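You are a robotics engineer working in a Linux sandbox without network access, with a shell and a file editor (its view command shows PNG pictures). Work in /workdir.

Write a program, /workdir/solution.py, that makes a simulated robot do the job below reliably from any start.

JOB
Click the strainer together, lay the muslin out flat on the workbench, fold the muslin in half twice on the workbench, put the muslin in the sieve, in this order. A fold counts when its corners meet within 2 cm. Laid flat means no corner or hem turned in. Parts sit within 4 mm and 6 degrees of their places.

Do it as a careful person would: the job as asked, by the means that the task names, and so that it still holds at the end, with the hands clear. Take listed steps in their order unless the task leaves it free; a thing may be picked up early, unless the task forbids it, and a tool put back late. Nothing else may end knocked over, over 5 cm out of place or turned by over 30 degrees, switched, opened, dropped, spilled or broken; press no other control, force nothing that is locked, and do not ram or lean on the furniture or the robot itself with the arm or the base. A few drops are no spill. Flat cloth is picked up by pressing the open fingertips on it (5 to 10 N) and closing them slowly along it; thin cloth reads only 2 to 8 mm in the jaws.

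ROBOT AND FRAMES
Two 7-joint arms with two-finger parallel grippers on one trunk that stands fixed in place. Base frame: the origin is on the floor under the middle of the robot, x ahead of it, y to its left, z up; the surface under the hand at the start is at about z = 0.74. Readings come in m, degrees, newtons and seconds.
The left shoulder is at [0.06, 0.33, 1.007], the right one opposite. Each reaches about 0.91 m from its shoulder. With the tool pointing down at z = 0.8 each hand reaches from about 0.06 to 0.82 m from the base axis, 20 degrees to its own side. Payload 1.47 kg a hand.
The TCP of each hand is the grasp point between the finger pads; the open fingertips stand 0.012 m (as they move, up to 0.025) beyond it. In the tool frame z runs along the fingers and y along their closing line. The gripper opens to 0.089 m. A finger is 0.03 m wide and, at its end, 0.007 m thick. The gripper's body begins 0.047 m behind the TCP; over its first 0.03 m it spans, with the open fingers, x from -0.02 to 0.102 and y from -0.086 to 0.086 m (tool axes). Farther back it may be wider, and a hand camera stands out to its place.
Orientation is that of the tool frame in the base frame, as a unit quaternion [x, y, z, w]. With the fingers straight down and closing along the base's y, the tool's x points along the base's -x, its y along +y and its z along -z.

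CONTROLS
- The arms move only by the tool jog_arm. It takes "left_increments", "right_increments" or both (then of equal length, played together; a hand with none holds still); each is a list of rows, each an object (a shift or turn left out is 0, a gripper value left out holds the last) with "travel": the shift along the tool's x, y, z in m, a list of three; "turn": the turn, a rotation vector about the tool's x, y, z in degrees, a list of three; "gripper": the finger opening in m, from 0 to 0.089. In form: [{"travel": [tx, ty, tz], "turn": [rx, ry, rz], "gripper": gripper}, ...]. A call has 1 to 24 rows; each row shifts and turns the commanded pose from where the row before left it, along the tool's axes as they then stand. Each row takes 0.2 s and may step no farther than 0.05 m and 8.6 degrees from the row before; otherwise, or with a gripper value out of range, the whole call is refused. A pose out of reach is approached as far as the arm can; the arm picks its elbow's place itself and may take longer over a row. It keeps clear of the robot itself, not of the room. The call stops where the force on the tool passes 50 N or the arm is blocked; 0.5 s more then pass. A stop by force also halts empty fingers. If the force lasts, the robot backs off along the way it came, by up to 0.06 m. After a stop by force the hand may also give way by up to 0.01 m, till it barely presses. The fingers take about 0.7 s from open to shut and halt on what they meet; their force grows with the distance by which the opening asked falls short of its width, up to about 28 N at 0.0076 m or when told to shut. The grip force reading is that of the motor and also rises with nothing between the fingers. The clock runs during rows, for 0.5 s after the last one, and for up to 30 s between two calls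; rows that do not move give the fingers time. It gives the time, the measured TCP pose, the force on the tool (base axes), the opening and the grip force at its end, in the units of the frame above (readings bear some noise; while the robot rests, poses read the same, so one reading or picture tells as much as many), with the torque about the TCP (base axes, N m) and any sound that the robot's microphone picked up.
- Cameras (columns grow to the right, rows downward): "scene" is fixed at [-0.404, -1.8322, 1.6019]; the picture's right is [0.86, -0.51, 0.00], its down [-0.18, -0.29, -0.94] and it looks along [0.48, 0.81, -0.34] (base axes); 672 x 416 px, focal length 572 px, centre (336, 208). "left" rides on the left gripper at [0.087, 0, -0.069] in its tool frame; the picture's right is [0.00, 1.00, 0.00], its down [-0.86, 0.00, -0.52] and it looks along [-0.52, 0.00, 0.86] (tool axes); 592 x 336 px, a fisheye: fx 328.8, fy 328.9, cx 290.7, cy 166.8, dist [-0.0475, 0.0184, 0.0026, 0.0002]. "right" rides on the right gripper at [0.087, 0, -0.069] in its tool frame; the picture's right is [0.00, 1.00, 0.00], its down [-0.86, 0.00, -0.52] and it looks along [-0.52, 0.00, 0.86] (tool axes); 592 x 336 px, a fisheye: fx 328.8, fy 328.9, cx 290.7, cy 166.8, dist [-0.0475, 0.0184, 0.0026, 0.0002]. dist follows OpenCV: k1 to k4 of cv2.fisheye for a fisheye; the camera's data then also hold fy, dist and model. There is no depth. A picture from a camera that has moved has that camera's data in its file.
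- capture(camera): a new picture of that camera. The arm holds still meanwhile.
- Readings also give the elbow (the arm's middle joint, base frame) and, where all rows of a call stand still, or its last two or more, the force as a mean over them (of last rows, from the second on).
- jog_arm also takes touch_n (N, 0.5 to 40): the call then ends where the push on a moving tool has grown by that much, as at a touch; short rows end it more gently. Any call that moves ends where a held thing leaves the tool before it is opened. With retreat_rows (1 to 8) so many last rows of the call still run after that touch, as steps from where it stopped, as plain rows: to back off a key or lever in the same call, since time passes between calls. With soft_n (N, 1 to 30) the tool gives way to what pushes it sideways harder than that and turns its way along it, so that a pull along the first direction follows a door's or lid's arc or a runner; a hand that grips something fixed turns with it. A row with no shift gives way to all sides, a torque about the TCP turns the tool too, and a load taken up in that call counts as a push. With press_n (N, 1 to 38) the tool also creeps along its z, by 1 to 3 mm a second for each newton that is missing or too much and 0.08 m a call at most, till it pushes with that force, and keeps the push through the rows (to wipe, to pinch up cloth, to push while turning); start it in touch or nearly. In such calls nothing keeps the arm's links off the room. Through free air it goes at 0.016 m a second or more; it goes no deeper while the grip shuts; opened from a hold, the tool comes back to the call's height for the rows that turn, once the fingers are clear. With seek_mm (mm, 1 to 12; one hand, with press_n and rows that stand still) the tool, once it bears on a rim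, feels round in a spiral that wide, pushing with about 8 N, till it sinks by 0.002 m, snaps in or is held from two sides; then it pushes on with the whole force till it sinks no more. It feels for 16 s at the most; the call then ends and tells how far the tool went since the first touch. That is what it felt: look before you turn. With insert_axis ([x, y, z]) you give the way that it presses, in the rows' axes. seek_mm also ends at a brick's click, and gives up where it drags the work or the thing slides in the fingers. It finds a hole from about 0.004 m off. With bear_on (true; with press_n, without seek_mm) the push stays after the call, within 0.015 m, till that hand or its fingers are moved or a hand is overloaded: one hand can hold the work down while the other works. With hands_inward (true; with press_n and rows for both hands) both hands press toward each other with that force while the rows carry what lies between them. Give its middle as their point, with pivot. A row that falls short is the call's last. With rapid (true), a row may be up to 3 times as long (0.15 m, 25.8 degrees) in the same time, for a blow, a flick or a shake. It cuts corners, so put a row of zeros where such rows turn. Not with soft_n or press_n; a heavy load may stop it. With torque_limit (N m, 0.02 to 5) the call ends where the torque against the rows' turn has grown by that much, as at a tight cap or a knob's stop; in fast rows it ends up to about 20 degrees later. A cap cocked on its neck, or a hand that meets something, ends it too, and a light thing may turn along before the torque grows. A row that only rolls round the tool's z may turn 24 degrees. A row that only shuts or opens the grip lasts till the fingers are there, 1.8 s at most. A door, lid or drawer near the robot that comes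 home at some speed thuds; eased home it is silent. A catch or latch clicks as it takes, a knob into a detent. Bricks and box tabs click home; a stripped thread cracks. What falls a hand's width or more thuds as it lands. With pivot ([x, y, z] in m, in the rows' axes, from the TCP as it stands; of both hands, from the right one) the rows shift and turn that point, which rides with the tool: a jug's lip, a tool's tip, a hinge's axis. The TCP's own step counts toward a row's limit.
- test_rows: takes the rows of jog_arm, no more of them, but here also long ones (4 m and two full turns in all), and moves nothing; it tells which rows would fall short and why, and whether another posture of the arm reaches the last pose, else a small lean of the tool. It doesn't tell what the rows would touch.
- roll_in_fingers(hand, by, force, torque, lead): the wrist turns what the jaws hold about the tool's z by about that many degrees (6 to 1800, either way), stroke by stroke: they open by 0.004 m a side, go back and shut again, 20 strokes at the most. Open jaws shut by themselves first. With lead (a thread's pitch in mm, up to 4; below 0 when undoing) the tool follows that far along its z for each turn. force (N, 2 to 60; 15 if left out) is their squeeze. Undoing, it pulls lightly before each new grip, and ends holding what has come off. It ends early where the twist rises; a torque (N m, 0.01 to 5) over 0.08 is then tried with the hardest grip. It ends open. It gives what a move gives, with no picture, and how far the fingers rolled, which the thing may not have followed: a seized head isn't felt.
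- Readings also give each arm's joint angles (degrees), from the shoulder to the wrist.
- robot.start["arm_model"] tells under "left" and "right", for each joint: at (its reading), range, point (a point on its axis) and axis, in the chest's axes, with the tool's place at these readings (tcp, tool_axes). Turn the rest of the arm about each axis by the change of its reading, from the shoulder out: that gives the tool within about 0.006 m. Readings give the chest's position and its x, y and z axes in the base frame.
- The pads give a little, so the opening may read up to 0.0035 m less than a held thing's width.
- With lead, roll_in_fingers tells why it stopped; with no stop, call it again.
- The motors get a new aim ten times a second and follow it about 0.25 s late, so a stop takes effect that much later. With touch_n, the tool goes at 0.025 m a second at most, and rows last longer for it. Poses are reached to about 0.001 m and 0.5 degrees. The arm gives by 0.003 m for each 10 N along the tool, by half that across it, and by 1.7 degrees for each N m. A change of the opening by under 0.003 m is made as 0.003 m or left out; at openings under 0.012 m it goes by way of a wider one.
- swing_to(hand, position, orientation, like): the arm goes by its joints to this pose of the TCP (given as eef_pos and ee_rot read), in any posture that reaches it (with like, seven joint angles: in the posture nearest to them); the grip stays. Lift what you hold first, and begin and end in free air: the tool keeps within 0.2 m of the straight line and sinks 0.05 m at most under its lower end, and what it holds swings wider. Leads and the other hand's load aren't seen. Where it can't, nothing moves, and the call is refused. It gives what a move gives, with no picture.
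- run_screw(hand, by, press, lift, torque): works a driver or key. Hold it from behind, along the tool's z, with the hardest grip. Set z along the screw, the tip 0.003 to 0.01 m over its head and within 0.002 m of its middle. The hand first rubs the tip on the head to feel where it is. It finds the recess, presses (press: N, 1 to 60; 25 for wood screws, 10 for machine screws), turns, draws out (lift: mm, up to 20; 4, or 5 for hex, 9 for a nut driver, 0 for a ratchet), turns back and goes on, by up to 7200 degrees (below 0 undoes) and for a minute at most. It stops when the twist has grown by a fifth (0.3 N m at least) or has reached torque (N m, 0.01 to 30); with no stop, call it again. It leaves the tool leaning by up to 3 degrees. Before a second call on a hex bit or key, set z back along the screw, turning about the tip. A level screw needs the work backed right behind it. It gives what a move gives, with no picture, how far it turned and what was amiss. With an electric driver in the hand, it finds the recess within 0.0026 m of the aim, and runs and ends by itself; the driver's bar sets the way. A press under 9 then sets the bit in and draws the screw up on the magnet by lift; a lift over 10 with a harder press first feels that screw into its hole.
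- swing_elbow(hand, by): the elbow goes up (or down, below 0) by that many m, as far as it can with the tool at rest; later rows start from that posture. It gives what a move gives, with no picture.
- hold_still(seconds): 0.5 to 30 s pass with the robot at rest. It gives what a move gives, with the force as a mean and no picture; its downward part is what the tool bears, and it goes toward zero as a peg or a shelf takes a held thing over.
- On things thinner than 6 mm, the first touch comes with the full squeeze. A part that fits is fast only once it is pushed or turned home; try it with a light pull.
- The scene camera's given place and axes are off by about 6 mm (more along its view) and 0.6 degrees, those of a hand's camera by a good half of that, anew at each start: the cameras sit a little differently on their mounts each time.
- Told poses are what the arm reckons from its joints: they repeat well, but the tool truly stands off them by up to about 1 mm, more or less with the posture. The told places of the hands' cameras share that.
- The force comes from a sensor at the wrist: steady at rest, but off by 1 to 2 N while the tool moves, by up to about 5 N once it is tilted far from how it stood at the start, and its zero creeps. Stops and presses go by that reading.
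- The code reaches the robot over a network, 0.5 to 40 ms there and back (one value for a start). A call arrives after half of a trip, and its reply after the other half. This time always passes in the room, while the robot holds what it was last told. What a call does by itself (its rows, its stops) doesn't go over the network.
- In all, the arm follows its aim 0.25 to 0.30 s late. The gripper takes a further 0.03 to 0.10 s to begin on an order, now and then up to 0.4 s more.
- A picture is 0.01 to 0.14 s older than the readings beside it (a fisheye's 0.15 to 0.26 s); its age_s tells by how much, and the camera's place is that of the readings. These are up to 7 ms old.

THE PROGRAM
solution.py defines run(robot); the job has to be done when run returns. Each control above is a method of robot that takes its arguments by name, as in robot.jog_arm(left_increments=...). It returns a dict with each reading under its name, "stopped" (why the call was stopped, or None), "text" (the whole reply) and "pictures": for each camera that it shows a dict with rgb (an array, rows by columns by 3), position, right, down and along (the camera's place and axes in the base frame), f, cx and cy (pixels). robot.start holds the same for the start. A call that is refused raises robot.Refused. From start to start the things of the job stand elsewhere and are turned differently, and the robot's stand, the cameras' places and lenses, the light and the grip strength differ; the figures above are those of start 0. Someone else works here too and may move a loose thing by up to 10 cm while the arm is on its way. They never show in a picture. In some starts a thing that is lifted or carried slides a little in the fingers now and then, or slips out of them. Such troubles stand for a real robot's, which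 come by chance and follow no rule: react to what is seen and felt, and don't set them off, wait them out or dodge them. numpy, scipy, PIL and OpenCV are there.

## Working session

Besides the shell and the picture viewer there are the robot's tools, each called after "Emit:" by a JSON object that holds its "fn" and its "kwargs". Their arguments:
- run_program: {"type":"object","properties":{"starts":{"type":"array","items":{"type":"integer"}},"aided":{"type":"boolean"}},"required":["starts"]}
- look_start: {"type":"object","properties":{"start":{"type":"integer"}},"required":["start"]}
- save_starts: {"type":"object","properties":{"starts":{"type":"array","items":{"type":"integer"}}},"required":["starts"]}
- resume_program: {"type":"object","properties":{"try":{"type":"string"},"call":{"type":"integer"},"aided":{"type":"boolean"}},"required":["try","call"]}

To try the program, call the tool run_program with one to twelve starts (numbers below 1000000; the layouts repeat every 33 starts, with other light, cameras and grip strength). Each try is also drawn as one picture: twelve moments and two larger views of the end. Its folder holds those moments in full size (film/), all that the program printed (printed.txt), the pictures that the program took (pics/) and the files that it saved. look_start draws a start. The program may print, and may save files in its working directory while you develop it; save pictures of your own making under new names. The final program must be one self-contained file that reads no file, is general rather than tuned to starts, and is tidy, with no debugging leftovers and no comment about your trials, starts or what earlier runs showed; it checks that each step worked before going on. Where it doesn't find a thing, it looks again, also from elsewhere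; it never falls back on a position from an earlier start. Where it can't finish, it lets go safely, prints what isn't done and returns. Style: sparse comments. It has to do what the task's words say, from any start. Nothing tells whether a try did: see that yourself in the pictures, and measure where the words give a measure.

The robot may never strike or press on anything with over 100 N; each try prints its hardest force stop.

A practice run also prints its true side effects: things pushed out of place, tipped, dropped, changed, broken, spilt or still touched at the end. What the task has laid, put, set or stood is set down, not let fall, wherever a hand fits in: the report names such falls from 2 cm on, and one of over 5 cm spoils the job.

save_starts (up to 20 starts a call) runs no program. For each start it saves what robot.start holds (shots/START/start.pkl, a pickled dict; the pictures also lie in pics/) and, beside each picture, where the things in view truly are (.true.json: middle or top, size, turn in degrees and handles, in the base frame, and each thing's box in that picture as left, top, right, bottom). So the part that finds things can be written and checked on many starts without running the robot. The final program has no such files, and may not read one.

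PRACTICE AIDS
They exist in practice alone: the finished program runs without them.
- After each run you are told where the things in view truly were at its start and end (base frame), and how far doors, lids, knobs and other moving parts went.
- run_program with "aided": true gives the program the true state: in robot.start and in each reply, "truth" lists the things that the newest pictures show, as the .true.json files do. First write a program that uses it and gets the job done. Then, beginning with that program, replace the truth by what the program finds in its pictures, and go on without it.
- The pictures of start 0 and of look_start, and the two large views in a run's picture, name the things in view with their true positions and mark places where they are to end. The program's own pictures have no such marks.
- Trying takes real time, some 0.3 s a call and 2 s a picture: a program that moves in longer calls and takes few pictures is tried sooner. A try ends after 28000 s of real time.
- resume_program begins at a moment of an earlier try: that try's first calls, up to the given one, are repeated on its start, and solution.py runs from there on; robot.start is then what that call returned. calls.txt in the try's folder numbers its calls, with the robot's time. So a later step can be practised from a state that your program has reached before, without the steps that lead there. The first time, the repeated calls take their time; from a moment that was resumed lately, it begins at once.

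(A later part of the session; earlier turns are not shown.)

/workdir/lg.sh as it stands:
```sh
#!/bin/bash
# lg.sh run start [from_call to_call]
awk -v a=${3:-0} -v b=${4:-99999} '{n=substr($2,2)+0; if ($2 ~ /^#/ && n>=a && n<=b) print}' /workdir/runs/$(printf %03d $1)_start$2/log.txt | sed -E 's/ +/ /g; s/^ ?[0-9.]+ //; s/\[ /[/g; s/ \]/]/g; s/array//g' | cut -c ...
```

```bash
cd /workdir; for s in 140 143 160; do echo == $s; W=200 ./lg.sh 68 $s | grep -v ' \. [lr] ' | tail -42; done
```

```text
== 140
#1645 CLOTH look [0.438 -0.045] [0.169 0.168] yaw 54.0 area 0.251 [4. 11. 9. 3.] [[330, -64, 744], [328, -61, 741], [326, -61, 742], [326, -55, 743]] top 0.775 open 0.26 sides [5 2 6 10]
#1645 STATE 2
#1652 CHECK tray [0.478 -0.326 0.84] err [0.4 -0.8 0.] tilt 0/0 yaw 0.8 m 1.00
#1657 CLOTH look [0.437 -0.045] [0.169 0.168] yaw 54.2 area 0.251 [4. 10. 9. 3.] [[330, -64, 744], [328, -61, 741], [326, -61, 742], [326, -55, 743]] top 0.775 open 0.26 sides [5 2 6 10]
#1657 line up [-0.0681 -0.0054 0.] -9.246112823486328
#1668 CLOTH look [0.379 -0.045] [0.17 0.169] yaw 55.0 area 0.250 [5. 21. 11. 3.] [[272, -66, 743], [270, -63, 740], [268, -63, 741], [267, -57, 743]] top 0.775 open 0.26 sides [5 2 6 10]
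#1668 line up [-0.0097 -0.0052 0.] -10.007980346679688
#1681 CLOTH look [0.377 -0.044] [0.17 0.169] yaw 54.7 area 0.249 [5. 23. 12. 4.] [[270, -65, 743], [268, -63, 740], [266, -63, 741], [266, -56, 743]] top 0.776 open 0.26 sides [4 2 7 10]
#1681 line up [-0.0079 -0.0055 0.] -9.659893035888672
#1692 CLOTH look [0.376 -0.044] [0.17 0.169] yaw 55.0 area 0.249 [4. 23. 12. 2.] [[269, -65, 743], [268, -63, 740], [266, -63, 741], [265, -57, 743]] top 0.776 open 0.26 sides [4 2 6 9]
#1692 line up [-0.0072 -0.0062 0.] -10.007980346679688
#1703 CLOTH look [0.376 -0.044] [0.17 0.169] yaw 55.0 area 0.249 [4. 23. 11. 3.] [[269, -65, 743], [268, -63, 740], [266, -63, 741], [265, -56, 743]] top 0.775 open 0.26 sides [4 2 7 10]
#1703 line up [-0.0071 -0.0063 0.] -10.007980346679688
#1714 CLOTH look [0.376 -0.044] [0.17 0.168] yaw 55.1 area 0.249 [4. 24. 11. 2.] [[269, -65, 743], [267, -63, 740], [265, -63, 741], [265, -56, 743]] top 0.775 open 0.26 sides [4 2 7 10]
#1714 line up [-0.0068 -0.0061 0.] -10.080596923828125
#1725 CLOTH look [0.376 -0.043] [0.169 0.169] yaw 54.8 area 0.248 [5. 24. 11. 3.] [[269, -64, 743], [267, -62, 740], [265, -62, 741], [264, -55, 743]] top 0.775 open 0.26 sides [4 2 7 10]
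#1725 line up [-0.0065 -0.0066 0.] -9.782405853271484
#1736 CLOTH look [0.375 -0.044] [0.17 0.168] yaw 55.0 area 0.249 [4. 24. 10. 3.] [[268, -64, 743], [267, -62, 740], [265, -62, 741], [264, -55, 743]] top 0.776 open 0.26 sides [4 2 7 10]
#1736 PRINT trying again: the muslin does not line up with the edge
#1741 CLOTH look [0.376 -0.043] [0.169 0.169] yaw 54.9 area 0.249 [3. 24. 11. 2.] [[268, -64, 743], [267, -62, 740], [265, -62, 741], [264, -55, 743]] top 0.776 open 0.26 sides [4 2 7 10]
#1752 CLOTH look [0.435 -0.044] [0.169 0.168] yaw 51.0 area 0.251 [5. 10. 10. 3.] [[326, -58, 744], [325, -55, 741], [323, -55, 742], [322, -49, 743]] top 0.774 open 0.26 sides [4 2 6 10]
#1752 STATE 2
#1759 CHECK tray [0.478 -0.326 0.84] err [0.5 -1. 0.] tilt 0/0 yaw 0.8 m 1.00
#1764 CLOTH look [0.435 -0.044] [0.169 0.168] yaw 51.3 area 0.251 [5. 11. 10. 3.] [[326, -58, 744], [325, -55, 741], [323, -55, 742], [322, -49, 743]] top 0.774 open 0.26 sides [4 2 6 10]
#1764 line up [-0.0658 -0.006 0.] -6.3401947021484375
#1775 CLOTH look [0.379 -0.041] [0.17 0.168] yaw 58.6 area 0.250 [4. 19. 9. 3.] [[273, -68, 744], [272, -66, 740], [270, -66, 741], [269, -60, 743]] top 0.775 open 0.26 sides [5 2 6 9]
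#1775 line up [-0.0099 -0.0089 0.] -13.570438385009766
#1786 CLOTH look [0.379 -0.041] [0.169 0.169] yaw 58.2 area 0.250 [4. 19. 11. 3.] [[273, -68, 744], [272, -66, 740], [270, -66, 741], [268, -60, 743]] top 0.776 open 0.26 sides [5 2 7 9]
#1786 line up [-0.0099 -0.009 0.] -13.172550201416016
#1797 CLOTH look [0.378 -0.041] [0.169 0.169] yaw 58.2 area 0.249 [4. 20. 12. 3.] [[272, -69, 744], [270, -66, 740], [268, -66, 741], [267, -60, 743]] top 0.776 open 0.26 sides [5 2 6 10]
#1797 line up [-0.0093 -0.0088 0.] -13.172550201416016
#1808 CLOTH look [0.378 -0.041] [0.17 0.168] yaw 58.3 area 0.250 [4. 21. 12. 3.] [[272, -69, 744], [270, -66, 740], [268, -66, 741], [267, -60, 743]] top 0.776 open 0.26 sides [5 2 6 10]
#1808 line up [-0.0086 -0.0087 0.] -13.339248657226562
#1819 CLOTH look [0.377 -0.041] [0.171 0.167] yaw 59.0 area 0.249 [3. 21. 11. 3.] [[271, -69, 743], [270, -66, 740], [268, -66, 741], [267, -60, 743]] top 0.776 open 0.26 sides [4 2 6 10]
#1819 line up [-0.0081 -0.0094 0.] -14.036239624023438
#1830 CLOTH look [0.377 -0.04] [0.17 0.169] yaw -31.6 area 0.249 [22. 4. 5. 12.] [[271, -69, 743], [269, -66, 740], [267, -67, 741], [266, -61, 743]] top 0.776 open 0.26 sides [5 2 6 9]
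#1830 line up [-0.0076 -0.0098 0.] -13.448612213134766
#1841 CLOTH look [0.376 -0.04] [0.172 0.167] yaw 59.6 area 0.250 [5. 21. 10. 2.] [[271, -69, 743], [269, -66, 740], [267, -67, 741], [266, -61, 743]] top 0.776 open 0.26 sides [5 2 6 9]
#1841 PRINT trying again: the muslin does not line up with the edge
#1846 CLOTH look [0.376 -0.04] [0.17 0.168] yaw 59.0 area 0.249 [4. 22. 10. 2.] [[271, -69, 743], [269, -66, 740], [267, -67, 741], [266, -61, 743]] top 0.776 open 0.26 sides [5 2 6 9]
#1852 PRINT not done: lay the muslin flat, fold it twice and put it in the sieve (the muslin does not stay flat and folded)
#1856 END wall 3652 cpu 76
== 143
#541 CLOTH look [0.38 -0.009] [0.172 0.169] yaw -33.1 area 0.248 [22. 6. 4. 19.] [[272, -34, 743], [274, -33, 740], [269, -33, 741], [270, -23, 743]] top 0.774 open 0.26 sides [4 5 10 11]
#541 line up [-0.0078 -0.0055 0.] -11.853004455566406
#552 CLOTH look [0.376 -0.011] [0.171 0.17] yaw -37.9 area 0.248 [28. 6. 4. 17.] [[267, -27, 743], [270, -27, 740], [265, -26, 740], [266, -16, 742]] top 0.774 open 0.26 sides [4 5 10 11]
#552 line up [-0.0042 -0.0034 0.] -7.125015258789034
#563 CLOTH look [0.376 -0.011] [0.171 0.17] yaw -37.9 area 0.247 [27. 6. 4. 17.] [[267, -27, 743], [270, -26, 740], [265, -25, 740], [266, -16, 742]] top 0.774 open 0.26 sides [4 5 9 11]
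#563 line up [-0.0042 -0.0034 0.] -7.1250152587890625
#574 CLOTH look [0.376 -0.01] [0.171 0.169] yaw -38.0 area 0.247 [27. 6. 4. 18.] [[267, -26, 743], [270, -26, 740], [265, -25, 740], [266, -16, 742]] top 0.774 open 0.26 sides [4 5 9 10]
#574 PRINT trying again: the muslin does not line up with the edge
#579 CLOTH look [0.376 -0.011] [0.171 0.17] yaw -38.0 area 0.248 [27. 6. 4. 18.] [[267, -26, 743], [270, -26, 740], [265, -25, 740], [266, -16, 742]] top 0.774 open 0.26 sides [4 5 9 10]
#590 CLOTH look [0.435 -0.01] [0.17 0.17] yaw -38.8 area 0.251 [11. 6. 4. 17.] [[324, -24, 743], [327, -24, 741], [322, -22, 742], [324, -13, 743]] top 0.774 open 0.27 sides [4 5 9 11]
#590 STATE 2
#597 CHECK tray [0.481 -0.275 0.84] err [0.8 0. 0.] tilt 0/0 yaw -0.0 m 0.98
#602 CLOTH look [0.435 -0.01] [0.17 0.17] yaw -38.8 area 0.251 [11. 6. 4. 17.] [[324, -24, 743], [327, -24, 741], [322, -22, 742], [324, -13, 743]] top 0.774 open 0.27 sides [4 5 9 11]
#602 line up [-0.063 -0.0039 0.] -6.170173645019531
#613 CLOTH look [0.377 -0.011] [0.173 0.169] yaw -39.2 area 0.249 [27. 5. 3. 20.] [[267, -26, 743], [270, -25, 740], [265, -24, 740], [267, -15, 742]] top 0.774 open 0.26 sides [4 5 9 11]
#613 line up [-0.0052 -0.0031 0.] -5.774322509765653
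#624 CLOTH look [0.377 -0.011] [0.171 0.169] yaw -38.8 area 0.247 [27. 6. 3. 19.] [[267, -26, 743], [270, -25, 740], [265, -24, 740], [267, -15, 742]] top 0.774 open 0.26 sides [4 5 9 11]
#624 line up [-0.0048 -0.0028 0.] -6.20344924926755
#635 CLOTH look [0.376 -0.011] [0.172 0.169] yaw -39.4 area 0.247 [28. 7. 3. 18.] [[266, -25, 743], [269, -24, 740], [264, -23, 740], [266, -14, 742]] top 0.774 open 0.26 sides [4 5 9 11]
#635 line up [-0.004 -0.0026 0.] -5.630680084228487
#646 CLOTH look [0.376 -0.011] [0.171 0.17] yaw -39.6 area 0.246 [28. 7. 3. 18.] [[266, -24, 743], [269, -24, 740], [264, -23, 740], [266, -14, 742]] top 0.774 open 0.26 sides [4 5 9 10]
#646 line up [-0.004 -0.0027 0.] -5.440334320068388
#657 CLOTH look [0.376 -0.011] [0.172 0.17] yaw -39.6 area 0.247 [28. 7. 4. 18.] [[266, -24, 743], [269, -24, 740], [264, -23, 740], [266, -14, 742]] top 0.774 open 0.26 sides [4 5 9 10]
#657 line up [-0.004 -0.0026 0.] -5.440334320068331
#668 CLOTH look [0.375 -0.011] [0.171 0.17] yaw -39.4 area 0.247 [29. 7. 4. 18.] [[266, -24, 743], [269, -24, 740], [264, -23, 740], [265, -13, 742]] top 0.774 open 0.26 sides [4 5 10 11]
#668 line up [-0.0034 -0.0025 0.] -5.630680084228487
#679 CLOTH look [0.376 -0.011] [0.171 0.17] yaw -39.7 area 0.247 [28. 7. 3. 18.] [[266, -24, 743], [269, -24, 740], [264, -23, 740], [265, -13, 742]] top 0.774 open 0.26 sides [4 5 10 11]
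#679 PRINT trying again: the muslin does not line up with the edge
#684 CLOTH look [0.376 -0.011] [0.171 0.17] yaw -39.8 area 0.247 [28. 6. 3. 18.] [[266, -24, 743], [269, -24, 740], [264, -23, 740], [265, -13, 742]] top 0.774 open 0.26 sides [4 5 10 11]
#695 CLOTH look [0.442 -0.011] [0.171 0.169] yaw -42.3 area 0.252 [8. 5. 3. 21.] [[328, -22, 743], [331, -21, 741], [326, -20, 742], [328, -11, 743]] top 0.774 open 0.26 sides [4 5 9 11]
#695 STATE None
#695 corners [([432, 104], -85, 0.06), ([450, -128], 95, 0.07), ([544, 10], -165, 0.14), ([330, -22], 13, 0.14)]
#706 CLOTH look [0.432 0.042] [0.171 0.169] yaw -38.7 area 0.254 [8. 4. 3. 18.] [[321, 26, 744], [323, 26, 741], [318, 27, 742], [320, 36, 743]] top 0.774 open 0.26 sides [4 5 9 10]
#706 STATE None
#706 corners [([420, 158], -84, 0.05), ([446, -74], 97, 0.08), ([320, 26], 14, 0.12), ([534, 68], -161, 0.14)]
#719 CLOTH look [0.419 -0.04] [0.171 0.17] yaw -44.2 area 0.252 [9. 4. 5. 21.] [[306, -46, 743], [308, -44, 741], [304, -42, 742], [306, -35, 743]] top 0.774 open 0.26 sides [3 5 7 11]
#719 STATE None
#719 corners [([418, 76], -91, 0.07), ([522, -22], -167, 0.14), ([426, -156], 99, 0.11), ([308, -42], 4, 0.17)]
#730 CLOTH look [0.423 0.04] [0.171 0.169] yaw -43.8 area 0.255 [7. 4. 2. 19.] [[310, 33, 744], [313, 36, 741], [308, 37, 742], [311, 44, 743]] top 0.774 open 0.26 sides [5 5 8 11]
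#730 STATE None
#732 Traceback (most recent call last):
#732 END wall 2123 cpu 39
== 160
#445 CLOTH look [0.488 0.002] [0.332 0.168] yaw 0.0 area 0.502 [2. 4. 4. 8.] [[322, 85, 741], [650, 81, 741], [655, 81, 742], [325, 78, 742]] top 0.755 open 0.51 sides [328 5 330 8]
#445 line up [-0.0513 -0.0711 0.] 0.0
#456 CLOTH look [0.444 -0.068] [0.322 0.168] yaw 0.6 area 0.491 [0. 2. 4. 7.] [[271, 14, 740], [597, 14, 741], [601, 14, 742], [275, 7, 741]] top 0.755 open 0.5 sides [326 4 326 8]
#456 line up [-0.0013 -0.0024 0.] -0.596809446811676
#456 fold [([0.5807, -0.041 , 0.74])]
#459 CLOTH before scoop [[271, 14, 740], [597, 14, 741], [601, 14, 742], [275, 7, 741]] top 0.755 open 0.5 sides [326 4 326 8]
#465 CLOTH snap [[269, 12, 752], [597, 13, 741], [601, 13, 742], [273, 5, 756]] top 0.76 open 0.5 sides [328 4 328 9]
#469 CLOTH snap [[595, 15, 761], [598, 14, 741], [602, 14, 742], [598, 5, 761]] top 0.777 open 0.26 sides [20 4 21 10]
#476 CLOTH look [0.523 -0.065] [0.168 0.168] yaw 0.8 area 0.249 [10. 4. 5. 8.] [[601, 17, 744], [597, 14, 741], [602, 14, 742], [606, 8, 743]] top 0.777 open 0.26 sides [6 5 7 10]
#476 STATE 2
#483 CHECK tray [0.383 -0.36 0.84] err [0.1 -0.2 0.] tilt 0/0 yaw 0.0 m 0.99
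#486 before drag [-0.4575 -0.2774 0.] 0.7666666666666667
#498 CHECK tray [0.479 -0.324 0.84] err [0.4 -0.4 0.] tilt 0/0 yaw 0.2 m 0.99
#503 CLOTH look [0.524 -0.066] [0.168 0.168] yaw -90.0 area 0.250 [4. 8. 10. 6.] [[601, 17, 744], [597, 14, 741], [602, 14, 742], [606, 8, 743]] top 0.777 open 0.26 sides [6 5 7 10]
#503 line up [-0.1521 0.016 0.] 135.0
#515 CLOTH look [0.43 0.005] [0.17 0.168] yaw 43.3 area 0.245 [4. 10. 20. 5.] [[316, 5, 743], [320, 7, 741], [317, 10, 742], [319, 15, 743]] top 0.772 open 0.26 sides [5 4 5 10]
#515 line up [-0.0577 -0.0553 0.] 1.6846847534179688
#526 CLOTH look [0.388 -0.033] [0.17 0.168] yaw 68.8 area 0.249 [5. 9. 21. 4.] [[284, -83, 743], [288, -79, 741], [283, -78, 742], [283, -72, 743]] top 0.772 open 0.26 sides [6 5 6 11]
#526 line up [-0.016 -0.0169 0.] -23.83873748779297
#537 CLOTH look [0.425 -0.001] [0.169 0.169] yaw -44.3 area 0.249 [10. 6. 5. 20.] [[311, -7, 743], [316, -5, 741], [312, -2, 742], [314, 3, 743]] top 0.773 open 0.26 sides [6 5 5 10]
#537 line up [-0.0535 -0.0485 0.] -0.690277099609375
#548 CLOTH look [0.386 -0.036] [0.17 0.168] yaw 64.7 area 0.250 [5. 11. 20. 3.] [[279, -78, 743], [282, -74, 741], [278, -72, 742], [278, -67, 743]] top 0.773 open 0.26 sides [5 5 5 11]
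#548 line up [-0.0137 -0.0138 0.] -19.653823852539062
#559 CLOTH look [0.421 -0.005] [0.17 0.168] yaw 45.0 area 0.249 [4. 11. 20. 5.] [[306, -8, 743], [311, -6, 741], [307, -3, 742], [309, 3, 743]] top 0.773 open 0.26 sides [6 5 6 11]
#559 line up [-0.0486 -0.0455 0.] 0.0
#570 CLOTH look [0.384 -0.038] [0.171 0.167] yaw 63.1 area 0.250 [4. 13. 19. 4.] [[277, -76, 743], [280, -73, 741], [276, -71, 742], [276, -66, 743]] top 0.773 open 0.26 sides [5 5 5 10]
#570 line up [-0.012 -0.012 0.] -18.060474395751953
#581 CLOTH look [0.424 -0.004] [0.17 0.17] yaw -46.8 area 0.250 [12. 5. 6. 19.] [[311, -4, 743], [315, -1, 741], [312, 2, 742], [314, 7, 743]] top 0.773 open 0.26 sides [5 4 5 11]
#581 PRINT trying again: the muslin does not line up with the edge
#586 CLOTH look [0.424 -0.003] [0.171 0.17] yaw 43.7 area 0.250 [6. 12. 19. 5.] [[311, -4, 743], [315, -1, 741], [312, 2, 742], [314, 7, 743]] top 0.773 open 0.26 sides [5 4 5 11]
#586 STATE None
#586 corners [([530, 10], -170, 0.07), ([432, 112], -95, 0.07), ([418, -118], 84, 0.16), ([316, -6], 10, 0.2)]
#597 CLOTH look [0.421 0.041] [0.169 0.168] yaw 45.6 area 0.251 [4. 8. 19. 4.] [[307, 34, 743], [311, 37, 741], [308, 40, 742], [309, 45, 743]] top 0.773 open 0.26 sides [5 4 5 11]
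#597 STATE None
#597 corners [([424, -74], 92, 0.09), ([524, 58], -166, 0.12), ([424, 156], -95, 0.09), ([310, 32], 12, 0.19)]
#610 CLOTH look [0.423 -0.038] [0.177 0.168] yaw 42.9 area 0.255 [8. 15. 20. 5.] [[308, -42, 741], [313, -31, 741], [310, -28, 742], [312, -28, 743]] top 0.773 open 0.26 sides [12 4 2 15]
#610 STATE None
#610 corners [([434, 80], -97, 0.03), ([526, -28], -172, 0.16), ([424, -152], 100, 0.2), ([316, -26], -15, 0.23)]
#621 CLOTH look [0.416 0.042] [0.175 0.167] yaw 45.0 area 0.256 [5. 11. 17. 5.] [[301, 32, 741], [307, 43, 741], [303, 46, 742], [305, 46, 743]] top 0.773 open 0.26 sides [13 5 2 15]
#621 STATE None
#623 Traceback (most recent call last):
#623 END wall 1951 cpu 46
```

```bash
cd /workdir; W=200 ./lg.sh 68 140 1657 1692; for s in 145 149 153 155 157 159 162 163; do echo == $s;  W=200 ./lg.sh 68 $s | grep -v ' \. [lr] ' | awk '/STATE 2/{p=1} p' | grep -E 'line up|look' | cut -c1-175 | sed -E 's/\[\[.*\]\]//' ; done
```

```text
#1657 CLOTH look [0.437 -0.045] [0.169 0.168] yaw 54.2 area 0.251 [4. 10. 9. 3.] [[330, -64, 744], [328, -61, 741], [326, -61, 742], [326, -55, 743]] top 0.775 open 0.26 sides [5 2 6 10]
#1657 line up [-0.0681 -0.0054 0.] -9.246112823486328
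#1658 . l [0.4201 0.3292 1.0696] [2 -23 -2 123 0 80 1] F [-0.2, 0.5, -0.1] g 0.0888 0.1 
#1658 . r [0.438 -0.0443 0.9121] [82 6 -46 121 5 54 -21] F [0.8, 0.9, 1.4] g 0.0888 0.1 
#1659 . r [0.437 -0.0437 0.7924] [77 22 -40 127 23 38 -33] F [0.6, 1.2, 0.6] g 0.0888 0.1 
#1660 . r [0.4387 -0.0437 0.7653] [76 26 -38 126 28 36 -38] F [0.6, 0.9, 0.3] g 0.0883 0.1 {'touch_n': 4}
#1661 . r [0.4386 -0.0446 0.7568] [75 28 -37 126 30 35 -38] F [0.8, 1.0, 1.3] g 0.0888 0.7 {'touch_n': 1.5}
#1662 . r [0.3701 -0.0494 0.7558] [85 20 -40 139 27 29 -22] F [1.6, 0.9, 3.2] g 0.0888 0.8 {'press_n': 3}
#1663 . r [0.3698 -0.0503 0.8157] [92 8 -50 139 10 36 -10] F [0.9, 1.4, 0.6] g 0.0888 0.1 
#1664 . l [0.4201 0.3293 1.0697] [2 -23 -2 123 0 80 1] F [-0.8, 0.1, 0.2] g 0.0888 0.1 
#1664 . r [0.3693 -0.0501 0.9295] [94 -12 -50 131 -10 56 6] F [0.3, 1.2, 0.5] g 0.0883 0.0 
#1665 . l [0.4684 0.164 1.1315] [22 -15 -17 114 37 78 -92] F [0.1, -0.4, -0.5] g 0.0888 0.1 
#1665 . r [0.4689 -0.1623 1.1308] [95 -54 -61 116 -14 68 -52] F [-0.3, 2.8, 1.5] g 0.0883 0.1 
#1668 CLOTH look [0.379 -0.045] [0.17 0.169] yaw 55.0 area 0.250 [5. 21. 11. 3.] [[272, -66, 743], [270, -63, 740], [268, -63, 741], [267, -57, 743]] top 0.775 open 0.26 sides [5 2 6 10]
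#1668 line up [-0.0097 -0.0052 0.] -10.007980346679688
#1669 . l [0.4202 0.3299 1.0696] [2 -23 -2 123 0 80 0] F [0.1, -0.1, -0.2] g 0.0888 0.0 
#1669 . r [0.381 -0.0435 0.912] [100 -6 -57 130 -7 54 -8] F [1.2, 1.2, 1.2] g 0.0888 0.1 
#1670 . r [0.3799 -0.0436 0.7925] [95 17 -52 136 23 35 -30] F [0.7, 1.6, 1.2] g 0.0888 0.1 
#1671 . r [0.3801 -0.0441 0.7654] [90 21 -46 136 30 32 -35] F [0.6, 1.1, 1.1] g 0.0883 0.1 {'touch_n': 4}
#1672 . r [0.3798 -0.0441 0.7567] [88 23 -44 136 32 31 -36] F [0.9, 1.1, 1.8] g 0.0888 0.3 {'touch_n': 1.5}
#1673 . r [0.3706 -0.0496 0.7557] [91 22 -46 138 33 30 -27] F [0.9, 0.7, 3.9] g 0.0888 0.5 {'press_n': 3}
#1674 . r [0.3693 -0.0494 0.8151] [101 10 -58 139 15 37 -13] F [1.1, 1.1, 0.9] g 0.0883 0.0 
#1675 . l [0.4204 0.3297 1.0699] [2 -23 -2 123 0 80 0] F [-0.2, 0.0, 0.1] g 0.0888 0.2 
#1675 . r [0.3697 -0.0499 0.9305] [104 -15 -59 131 -15 57 10] F [0.9, 1.3, 0.8] g 0.0888 0.0 
#1676 . r [0.3791 -0.105 0.9999] [95 -28 -51 128 -23 72 10] F [0.5, 0.9, 0.5] g 0.0883 0.1 
#1677 . r [0.4198 -0.33 1.0704] [0 -23 0 123 0 80 0] F [0.8, 1.5, 0.8] g 0.0883 0.2 
#1678 . l [0.469 0.164 1.1305] [22 -14 -17 114 37 78 -92] F [0.4, -0.2, -0.4] g 0.0888 0.0 
#1678 . r [0.4695 -0.1639 1.1304] [20 -14 -16 114 38 79 -92] F [0.7, 3.1, 0.9] g 0.0888 0.1 
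#1681 CLOTH look [0.377 -0.044] [0.17 0.169] yaw 54.7 area 0.249 [5. 23. 12. 4.] [[270, -65, 743], [268, -63, 740], [266, -63, 741], [266, -56, 743]] top 0.776 open 0.26 sides [4 2 7 10]
#1681 line up [-0.0079 -0.0055 0.] -9.659893035888672
#1682 . l [0.4208 0.3294 1.0692] [2 -23 -2 122 0 80 1] F [-0.6, -0.5, -1.0] g 0.0888 0.1 
#1682 . r [0.3785 -0.042 0.9121] [23 -4 19 131 2 52 -14] F [0.8, 1.3, 0.8] g 0.0888 0.0 
#1683 . r [0.377 -0.045 0.7919] [23 11 18 137 -6 33 -8] F [0.9, 1.3, 1.3] g 0.0883 0.1 
#1684 . r [0.3782 -0.0433 0.7665] [24 15 17 138 -9 28 -6] F [0.5, 1.4, 1.1] g 0.0883 0.1 {'touch_n': 4}
#1685 . r [0.3787 -0.0435 0.7566] [24 16 17 138 -10 27 -6] F [0.8, 0.7, 2.2] g 0.0888 0.5 {'touch_n': 1.5}
#1686 . r [0.3704 -0.0496 0.7562] [26 15 15 140 -8 25 4] F [1.1, 1.5, 3.6] g 0.0888 0.5 {'press_n': 3}
#1687 . r [0.3695 -0.0495 0.8159] [24 5 18 140 -2 35 0] F [1.0, 1.1, 0.7] g 0.0888 0.0 
#1688 . l [0.4205 0.3294 1.0697] [2 -23 -2 122 -1 81 0] F [-0.7, 0.1, 0.3] g 0.0888 0.1 
#1688 . r [0.3708 -0.0491 0.9296] [24 -8 18 132 3 56 -4] F [0.4, 1.4, 0.7] g 0.0888 0.0 
#1689 . l [0.469 0.1643 1.1308] [22 -14 -17 114 38 79 -92] F [0.0, 0.0, -0.2] g 0.0888 0.1 
#1689 . r [0.4694 -0.1629 1.1307] [23 -14 -18 114 37 78 -92] F [-0.2, 3.3, 1.3] g 0.0883 0.1 
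#1692 CLOTH look [0.376 -0.044] [0.17 0.169] yaw 55.0 area 0.249 [4. 23. 12. 2.] [[269, -65, 743], [268, -63, 740], [266, -63, 741], [265, -57, 743]] top 0.776 open 0.26 sides [4 2 6 9]
#1692 line up [-0.0072 -0.0062 0.] -10.007980346679688
== 145
#458 CLOTH look [0.522 -0.065] [0.169 0.167] yaw -88.6 area 0.255 [3. 6. 8. 2.]  top 0.772 open 0.27 sides [4 3 
#458 line up [-0.1511 0.0153 0.] 133.63607239723206
#470 CLOTH look [0.43 0.002] [0.17 0.169] yaw -42.4 area 0.253 [8. 4. 5. 15.]  top 0.772 open 0.27 sides [5 3 10
#470 line up [-0.0589 -0.0522 0.] -2.5637664794921875
#481 CLOTH look [0.371 -0.049] [0.17 0.17] yaw 46.1 area 0.249 [5. 33. 9. 3.]  top 0.765 open 0.27 sides [7
#481 line up [-0.0002 -0.0008 0.] -1.1233062744140625
== 149
#650 CLOTH look [0.57 -0.1] [0.168 0.168] yaw -90.0 area 0.253 [4. 6. 3. 9.]  top 0.765 open 0.26 sides [5 
#650 line up [-0.1496 0.05 0.] 135.0
#662 CLOTH look [0.479 0.003] [0.168 0.168] yaw 48.1 area 0.252 [4. 9. 4. 6.]  top 0.763 open 0.27 sides [8 6 9 
#662 line up [-0.0588 -0.0527 0.] -3.14495849609375
#673 CLOTH look [0.423 -0.05] [0.171 0.167] yaw 45.0 area 0.251 [5. 29. 6. 4.]  top 0.761 open 0.27 sides [
#673 line up [-0.0021 -0.0005 0.] 0.0
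== 153
#409 CLOTH look [0.623 -0.154] [0.172 0.17] yaw -87.8 area 0.254 [4. 11. 9. 8.]  top 0.773 open 0.27 sides 
#414 CLOTH look [0.62 -0.159] [0.178 0.168] yaw -90.0 area 0.253 [3. 7. 14. 15.]  top 0.773 open 0.27 sides
#414 line up [-0.1485 0.109 0.] 135.0
#427 CLOTH look [0.535 0.006] [0.171 0.169] yaw -43.5 area 0.250 [9. 6. 5. 21.]  top 0.776 open 0.26 sides [4 4 9
#427 line up [-0.0634 -0.0557 0.] -1.507431030273466
#438 CLOTH look [0.477 -0.046] [0.171 0.17] yaw -40.9 area 0.245 [28. 6. 4. 22.]  top 0.776 open 0.26 sides
#438 line up [-0.0051 -0.004 0.] -4.0856170654296875
#449 CLOTH look [0.474 -0.047] [0.171 0.17] yaw -38.8 area 0.245 [30. 5. 5. 18.]  top 0.775 open 0.26 sides
#449 line up [-0.0022 -0.003 0.] -6.203449249267578
#460 CLOTH look [0.474 -0.047] [0.171 0.17] yaw -40.9 area 0.245 [31. 6. 4. 17.]  top 0.775 open 0.26 sides
#460 line up [-0.0022 -0.0027 0.] -4.085617065429659
#471 CLOTH look [0.474 -0.047] [0.171 0.17] yaw -41.2 area 0.245 [31. 5. 4. 18.]  top 0.775 open 0.26 sides
#471 line up [-0.0024 -0.0026 0.] -3.814075469970703
#482 CLOTH look [0.475 -0.048] [0.171 0.17] yaw -43.3 area 0.245 [29. 6. 5. 20.]  top 0.775 open 0.26 sides
#482 line up [-0.0037 -0.0021 0.] -1.684688568115206
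#493 CLOTH look [0.472 -0.049] [0.171 0.17] yaw -42.7 area 0.244 [33. 5. 5. 17.]  top 0.775 open 0.26 sides
#493 PRINT trying again: the muslin does not line up with the edge
#498 CLOTH look [0.473 -0.049] [0.171 0.169] yaw -44.2 area 0.244 [31. 5. 5. 20.]  top 0.775 open 0.26 side
#509 CLOTH look [0.533 -0.048] [0.17 0.168] yaw 45.0 area 0.249 [4. 11. 14. 5.]  top 0.774 open 0.26 sides 
#522 CLOTH look [0.532 -0.048] [0.17 0.17] yaw -45.0 area 0.250 [12. 6. 4. 13.]  top 0.774 open 0.26 sides 
#522 line up [-0.0605 -0.002 0.] 0.0
#533 CLOTH look [0.478 -0.052] [0.171 0.17] yaw -42.5 area 0.246 [26. 5. 5. 17.]  top 0.774 open 0.26 sides
#533 line up [-0.0064 0.0019 0.] -2.4895553588867188
#544 CLOTH look [0.476 -0.052] [0.17 0.17] yaw 45.0 area 0.246 [4. 28. 19. 4.]  top 0.774 open 0.26 sides [
#544 line up [-0.0045 0.002 0.] 0.0
== 155
#402 CLOTH look [0.621 -0.101] [0.17 0.166] yaw 0.0 area 0.254 [3. 3. 6. 8.]  top 0.772 open 0.26 sides [4 
#402 line up [-0.1497 0.051 0.] 135.0
#415 CLOTH look [0.529 -0.002] [0.169 0.169] yaw -40.0 area 0.254 [10. 6. 7. 4.]  top 0.771 open 0.27 sides 
#415 line up [-0.0573 -0.0481 0.] -4.969741821289091
#426 CLOTH look [0.474 -0.048] [0.17 0.168] yaw 45.0 area 0.250 [4. 29. 6. 5.]  top 0.771 open 0.27 sides [
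#426 line up [-0.0032 -0.0015 0.] 0.0
== 157
#414 CLOTH look [0.522 -0.068] [0.168 0.168] yaw -90.0 area 0.255 [3. 7. 2. 6.]  top 0.774 open 0.26 sides [6 6 
#414 line up [-0.1514 0.018 0.] 135.0
#426 CLOTH look [0.427 0.006] [0.171 0.168] yaw 50.6 area 0.254 [5. 11. 6. 6.]  top 0.767 open 0.26 sides [8 6 
#426 line up [-0.056 -0.0559 0.] -5.572196960449219
#437 CLOTH look [0.372 -0.048] [0.17 0.167] yaw 45.0 area 0.250 [5. 29. 5. 3.]  top 0.765 open 0.27 sides [
#437 line up [-0.0014 -0.002 0.] 0.0
== 159
#401 CLOTH look [0.522 -0.064] [0.17 0.17] yaw 0.8 area 0.255 [2. 6. 7. 10.]  top 0.773 open 0.27 sides [5 5 11 
#401 line up [-0.1496 0.0143 0.] 134.16968458890915
#413 CLOTH look [0.432 0.014] [0.169 0.169] yaw 42.9 area 0.252 [5. 9. 7. 6.]  top 0.77 open 0.26 sides [4 5 10
#413 line up [-0.0599 -0.0642 0.] 2.12109375
#424 CLOTH look [0.374 -0.05] [0.169 0.167] yaw 44.4 area 0.247 [5. 29. 9. 2.]  top 0.767 open 0.27 sides [
#424 line up [-0.0019 0.0002 0.] 0.616058349609375
== 162
#421 CLOTH look [0.618 -0.152] [0.168 0.168] yaw -90.0 area 0.255 [4. 6. 4. 8.]  top 0.756 open 0.26 sides 
#426 CLOTH look [0.619 -0.15] [0.168 0.167] yaw 1.5 area 0.253 [3. 5. 6. 5.]  top 0.756 open 0.26 sides [5 
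#426 line up [-0.1483 0.0998 0.] 133.53119921684265
#439 CLOTH look [0.529 -0.001] [0.17 0.169] yaw 47.4 area 0.253 [7. 8. 9. 5.]  top 0.756 open 0.27 sides [4 
#439 line up [-0.0582 -0.0488 0.] -2.4366493225097656
#450 CLOTH look [0.471 -0.048] [0.169 0.168] yaw -43.8 area 0.248 [32. 5. 5. 7.]  top 0.756 open 0.27 sides
#450 line up [-0.0002 -0.0017 0.] -1.1691398620605753
== 163
#458 CLOTH look [0.522 -0.069] [0.17 0.164] yaw -90.0 area 0.254 [3. 10. 2. 6.]  top 0.762 open 0.26 sides [3 7 
#458 line up [-0.15 0.019 0.] 135.0
#470 CLOTH look [0.429 -0.002] [0.171 0.167] yaw 47.3 area 0.253 [4. 12. 4. 6.]  top 0.761 open 0.27 sides [3 6 
#470 line up [-0.0569 -0.0482 0.] -2.2906112670898438
#481 CLOTH look [0.372 -0.051] [0.171 0.165] yaw 45.0 area 0.246 [4. 31. 5. 4.]  top 0.761 open 0.27 sides 
#481 line up [-0. 0.001 0.] 0.0
```

```bash
cd /workdir; python3 t19.py 68 140 1657 1668 1681 r1668; cat t19.py
```

```text
# top views of cloth looks:  t19.py run start id_of_right_picture...   (s<id> = scene picture, r<id> raw)
import sys
from vt import *
n,s=map(int,sys.argv[1:3]); r=Run.__new__(Run)
r.d=sorted(glob.glob('/workdir/runs/%03d_start%d'%(n,s)))[0]; r.cam={h:Camera() for h in HANDS}
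r.files={int(os.path.basename(f).split('_')[1]):f for f in glob.glob(r.d+'/cap_*.pkl')}
ims=[]; P=400
for a in sys.argv[3:]:
    if a[0] in 'sr':
        p,st=pickle.load(open(r.files[int(a[1:])],'rb')); im=np.array(p['rgb'])[...,::-1].astype(np.uint8)
        im=im[40:340,200:500] if a[0]=='s' else im[:,128:464]
        ims.append(label(cv2.resize(im,(P,P),interpolation=cv2.INTER_CUBIC),a)); continue
    v=r.view(int(a)); t=[t for t in v.truth if t['name']=='muslin']
    c=np.array(t[0]['centre']) if t else v.pose()[0]+v.pose()[1][:,2]*(v.pose()[0][2]-BENCH)/-v.pose()[1][2,2]
    k=0.46/P; ij=np.moveaxis(np.mgrid[:P,:P],0,-1); uv=v.project(xyz(c[:2]-(ij-P/2)*k,BENCH+0.002)).astype(np.float32)
    im=cv2.remap(v.rgb[...,::-1].astype(np.uint8),uv[...,0],uv[...,1],cv2.INTER_CUBIC)
    for i,q in enumerate(t[0]['own_corners'] if t else []):
        x,y=((c[:2]-q[:2])/k+P/2).astype(int)[::-1]; cv2.circle(im,(int(x),int(y)),2,(0,0,255),-1); cv2.putText(im,str(i),(int(x)+4,int(y)),0,0.4,(255,0,0),1)
    ims.append(label(im,a))
W=min(len(ims),4 if len(ims)!=6 and len(ims)!=5 else 3)
while len(ims)%W: ims.append(ims[0]*0)
cv2.imwrite('tmp/a.png',np.vstack([np.hstack(ims[i:i+W]) for i in range(0,len(ims),W)]))
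```

View /workdir/tmp/a.png

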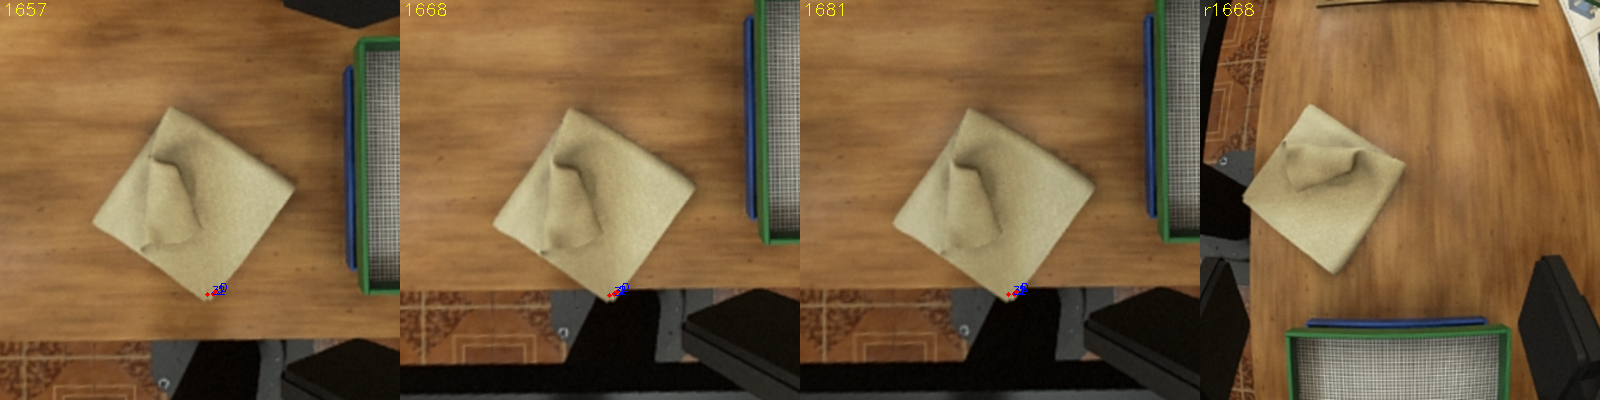

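```bash
cd /workdir; python3 t19.py 68 160 456 r464 s465 r468 s469 476 515 526 && cp tmp/a.png tmp/b.png; python3 t19.py 68 157 414 426 437 && python3 -c "
import cv2,numpy as np
a=cv2.imread('tmp/a.png');b=cv2.imread('tmp/b.png')
a=np.hstack([a,np.zeros((400,b.shape[1]-a.shape[1],3),np.uint8)])
cv2.imwrite('tmp/a.png',np.vstack([b,a]))"
```

```text
(no output)
```

View /workdir/tmp/a.png

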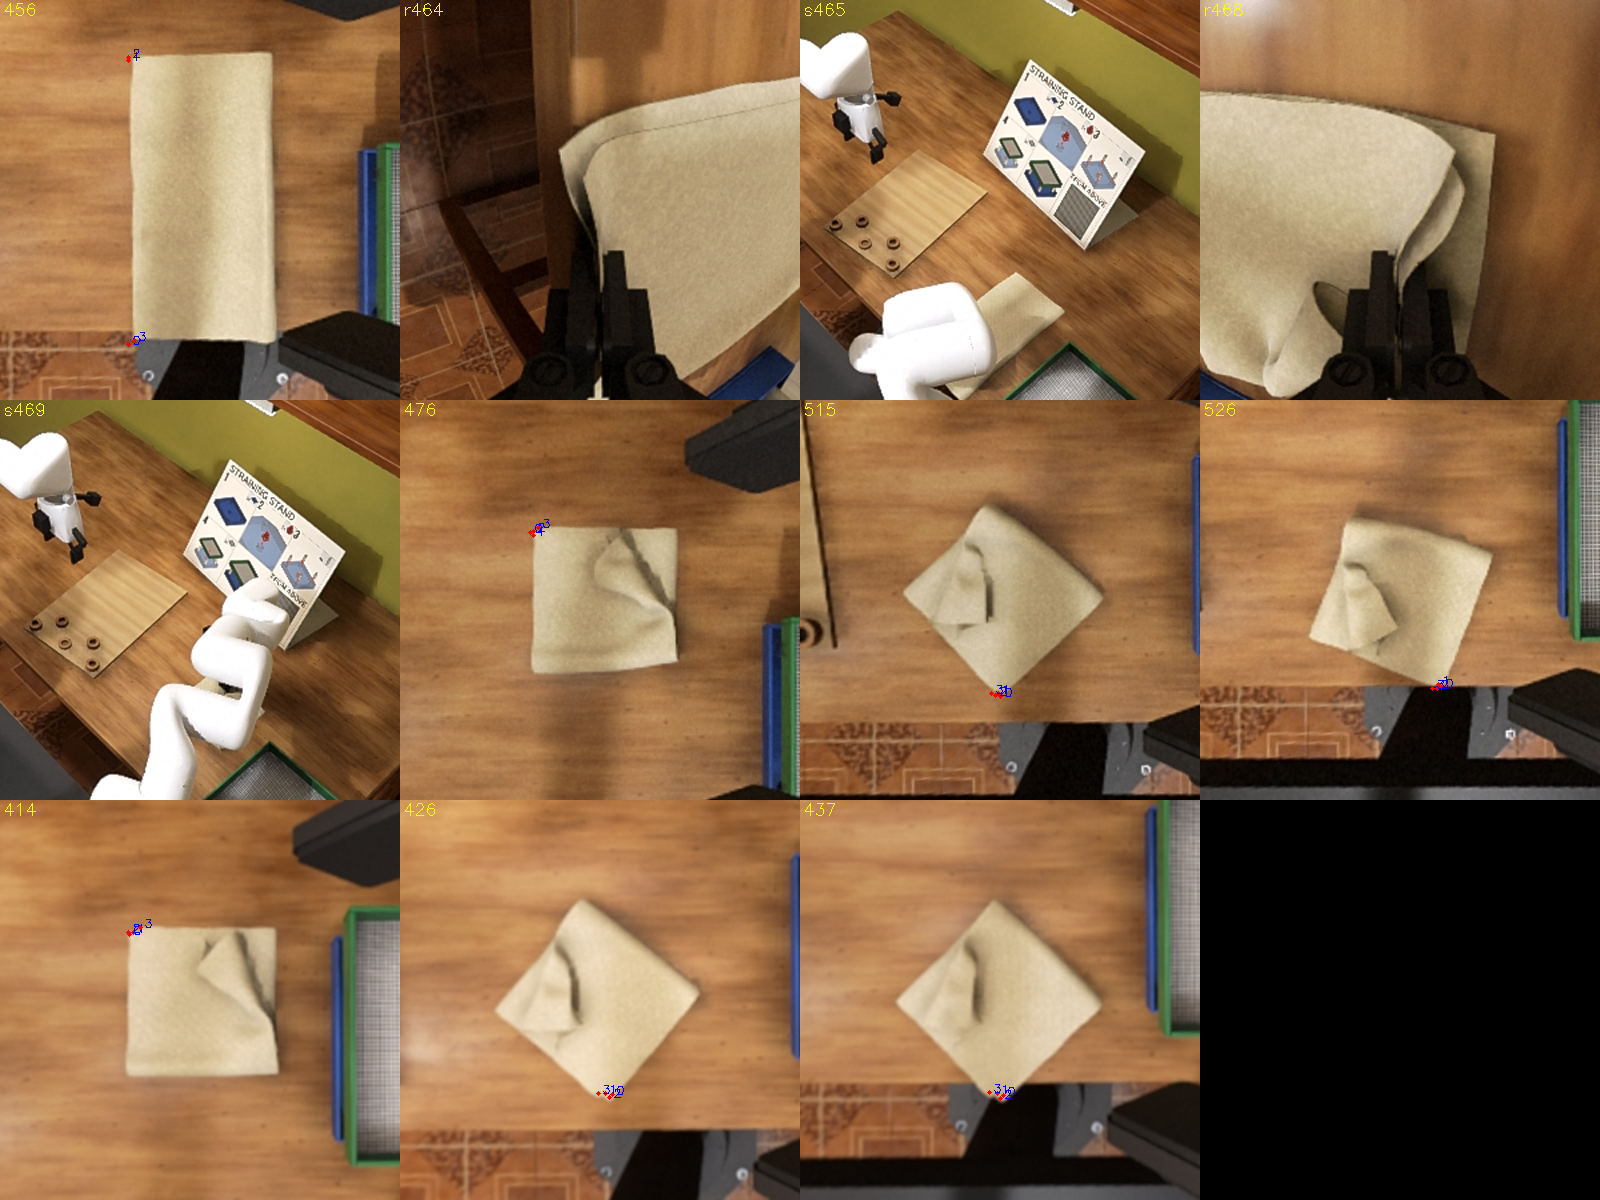

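```bash
cd /workdir; ls runs | sed 's/_.*//' | uniq -c | tail -22 | tr '\n' ' '; echo; for r in $(ls runs | sed 's/_.*//' | uniq | tail -24); do echo -n "$r: "; for d in runs/${r}_*; do [ -f $d/log.txt ] && grep -B1 -m1 'STATE 2' $d/log.txt | grep -o 'top [0-9.]*' | sed "s/top 0./${d##*start}:/" | tr '\n' ' '; done; echo; done; cat f1.py; cat x5.py; cat xb.sh mkstate.py
```

```text
      1 047       1 048       1 049       1 050       1 051      10 052      10 053       1 054       1 055       1 056       1 057      12 058       1 059       1 060       1 061       1 062      12 063      12 064       1 065       1 066       1 067      12 068 
045: 
046: 
047: 
048: 
049: 
050: 
051: 
052: 
053: 12:764 14:763 15:772 16:773 18:775 20:771 32:77 7:77 9:777 
054: 
055: 
056: 
057: 
058: 16:759 2:758 20:766 22:755 6:772 7:758 9:755 
059: 
060: 
061: 
062: 9:754 
063: 137:758 138:761 139:755 142:76 146:759 148:757 150:761 156:763 164:765 
064: 132:759 133:76 134:759 136:76 137:761 138:763 146:772 150:757 152:754 154:757 161:758 
065: 
066: 
067: 
068: 140:777 143:774 145:772 149:765 153:773 155:772 157:774 159:773 160:777 162:756 163:762 
# corner offsets at each state
import sys,re,glob,numpy as np,ast
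n=int(sys.argv[1]); starts=sys.argv[2:] or [d.split('start')[1] for d in sorted(glob.glob('runs/%03d_start*'%n))]
for s in starts:
    out=[]; seen=set()
    for l in open('runs/%03d_start%s/log.txt'%(n,s)):
        m=re.search(r'front ([\d.]+)',l)
        if m: out.append('e%.2f'%float(m[1]))
        if 'CLOTH' in l: c=np.array(ast.literal_eval(re.search(r'\[\[.*\]\]',l)[0]))
        st=l.split()[-1] if 'STATE' in l else 'S' if 'CLOTH sieve' in l else None
        if st in ('1','2','S') and st not in seen:
            seen.add(st); f=lambda v:'(%3d%4d%3d)'%tuple(v)
            if st=='1': out.append('| F1 L'+f(c[3]-c[0])+' R'+f(c[2]-c[1]))
            else: out.append('| %s c0'%st+f(c[0]-c[2])+' c1'+f(c[1]-c[2])+' c3'+f(c[3]-c[2]))
    print(s,*out)
def run(robot):
    rig, b, m = restore(robot)
    sheet = m.look()
    m.fold(sheet, {rig.left: SPAN, rig.right: -SPAN}); m.look(); c = cloth('end') * 1000
    print('L', (c[3] - c[0]).round(), 'R', (c[2] - c[1]).round(), 'far', c[:2, 0].round())
#!/bin/bash
# xb.sh start file [python overrides]
cd /workdir; printf 'START = %s\n%s\n' "$1" "$3" > tmp/over.py; ./build.sh state.py $2 tmp/over.py
import sys,base64,zlib
from vt import *
out=pickle.load(open('tmp/states.pkl','rb')) if os.path.exists('tmp/states.pkl') else {}
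for a in sys.argv[1:]:
    n,s=map(int,a.split('_')); r=Run(n,s); rig,b,L=rebuild(r)
    out[s]=dict(floor=b.floor,front=b.front,side=b.side,board=(b.board.p,b.board.R),home=(b.home.p,b.home.R),cam={h:(r.cam[h].offset,r.cam[h].wood) for h in HANDS})
    print(a,b.front,b.side)
pickle.dump(out,open('tmp/states.pkl','wb'))
open('state.py','w').write('_STATE = %r\n'%base64.b64encode(zlib.compress(pickle.dumps(out),9))+'''
def restore(robot):
    import base64, zlib
    rig = Rig(robot); b = Bench(rig); robot.capture(camera='scene'); robot.capture(camera='right')
    S = _pk.loads(zlib.decompress(base64.b64decode(_STATE))); s = S[START]
    b.floor, b.front, b.side, b.board, b.home = s['floor'], s['front'], s['side'], Body(PLANK, *s['board']), Body(BASIN, *s['home'])
    for a in rig.arms: a.camera.offset, a.camera.wood = s['cam'][a.name]
    t = _S['all']['mesh tray']; R = spin(wrap(t['yaw'], 90))
    b.tray, b.basin = Body(TRAY, xyz(t['centre'], BENCH + TRAY_SEAT), R), Body(BASIN, xyz(t['centre'], BENCH), R)
    return rig, b, Muslin(rig, b)
''')
```

```bash
cd /workdir; ls runs/064_start132 | grep -v cap_ | head; ls tmp | head -50; ls -la src; git -C /workdir log --oneline 2>/dev/null | head; head -c 600 runs/064_start132/calls.txt; cat tr.py
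```

```text
calls.txt
film
film.png
log.txt
pics
printed.txt
solution.py
a.png
a.txt
b.png
b.txt
b1.png
b12.png
b14.png
b32.png
m.jpg
m2.jpg
over.py
s100.jpg
s101.jpg
states.pkl
total 120
drwxr-xr-x 2 agent agent  4096 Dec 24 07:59 .
drwxr-xr-x 8 agent agent  4096 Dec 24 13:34 ..
-rw-r--r-- 1 agent agent  4302 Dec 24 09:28 a_base.py
-rw-r--r-- 1 agent agent  9420 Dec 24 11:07 b_view.py
-rw-r--r-- 1 agent agent 10970 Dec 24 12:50 c_find.py
-rw-r--r-- 1 agent agent 12007 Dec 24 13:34 d_arm.py
-rw-r--r-- 1 agent agent  7082 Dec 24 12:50 e_bench.py
-rw-r--r-- 1 agent agent 22970 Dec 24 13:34 f_build.py
-rw-r--r-- 1 agent agent 23071 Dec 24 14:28 g_cloth.py
-rw-r--r-- 1 agent agent   621 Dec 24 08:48 y_run.py
-rw-r--r-- 1 agent agent  4615 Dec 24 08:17 z_dev.py
1 3.5 s swing_to
2 7.1 s swing_to
3 9.0 s jog_arm
4 10.1 s hold_still
5 10.1 s capture
6 14.7 s jog_arm
7 15.8 s hold_still
8 15.8 s capture
9 17.5 s jog_arm
10 18.6 s hold_still
11 18.6 s capture
12 20.3 s jog_arm
13 21.4 s hold_still
14 21.4 s capture
15 26.8 s jog_arm
16 27.8 s hold_still
17 27.8 s capture
18 31.2 s jog_arm
19 32.2 s hold_still
20 32.3 s capture
21 34.4 s jog_arm
22 35.4 s hold_still
23 35.4 s capture
24 37.7 s jog_arm
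25 38.8 s hold_still
26 38.8 s capture
27 40.9 s jog_arm
28 41.9 s hold_still
29 42.0 s capture
30 45.9 s jog_arm
31 46.9 s hold_still
32 47.0 s capture
33 4import sys,re,glob,numpy as np,ast
want=sys.argv[1]
for n in sys.argv[2:]:
  for d in sorted(glob.glob('runs/%03d_start*'%int(n))):
    L=open(d+'/log.txt').read(); m=re.search(r'front ([\d.]+)',L)
    e=float(m[1])*1000; edge=round((e-30)/50)*50+30; st='?'; o=[]; y=None
    for l in L.split('\n'):
        if 'STATE' in l: st=l.split()[-1][0]
        if 'CLOTH' in l and st==want and ('look' not in l or (want=='1' and len(o)==3)):
            c=np.array(ast.literal_eval(re.search(r'\[\[.*\]\]',l)[0]))
            if y is None: y=int(c[:,1].mean())
            if len(o)<2: c=c-[edge,y,741]
            else: c=c-c[2]
            if want=='1' and len(o)<2: c=c[[0,3]]
            o.append(' '.join('%d,%d,%d'%tuple(p) for p in c))
    if o: print(d.split('start')[1],' | '.join(o))
```

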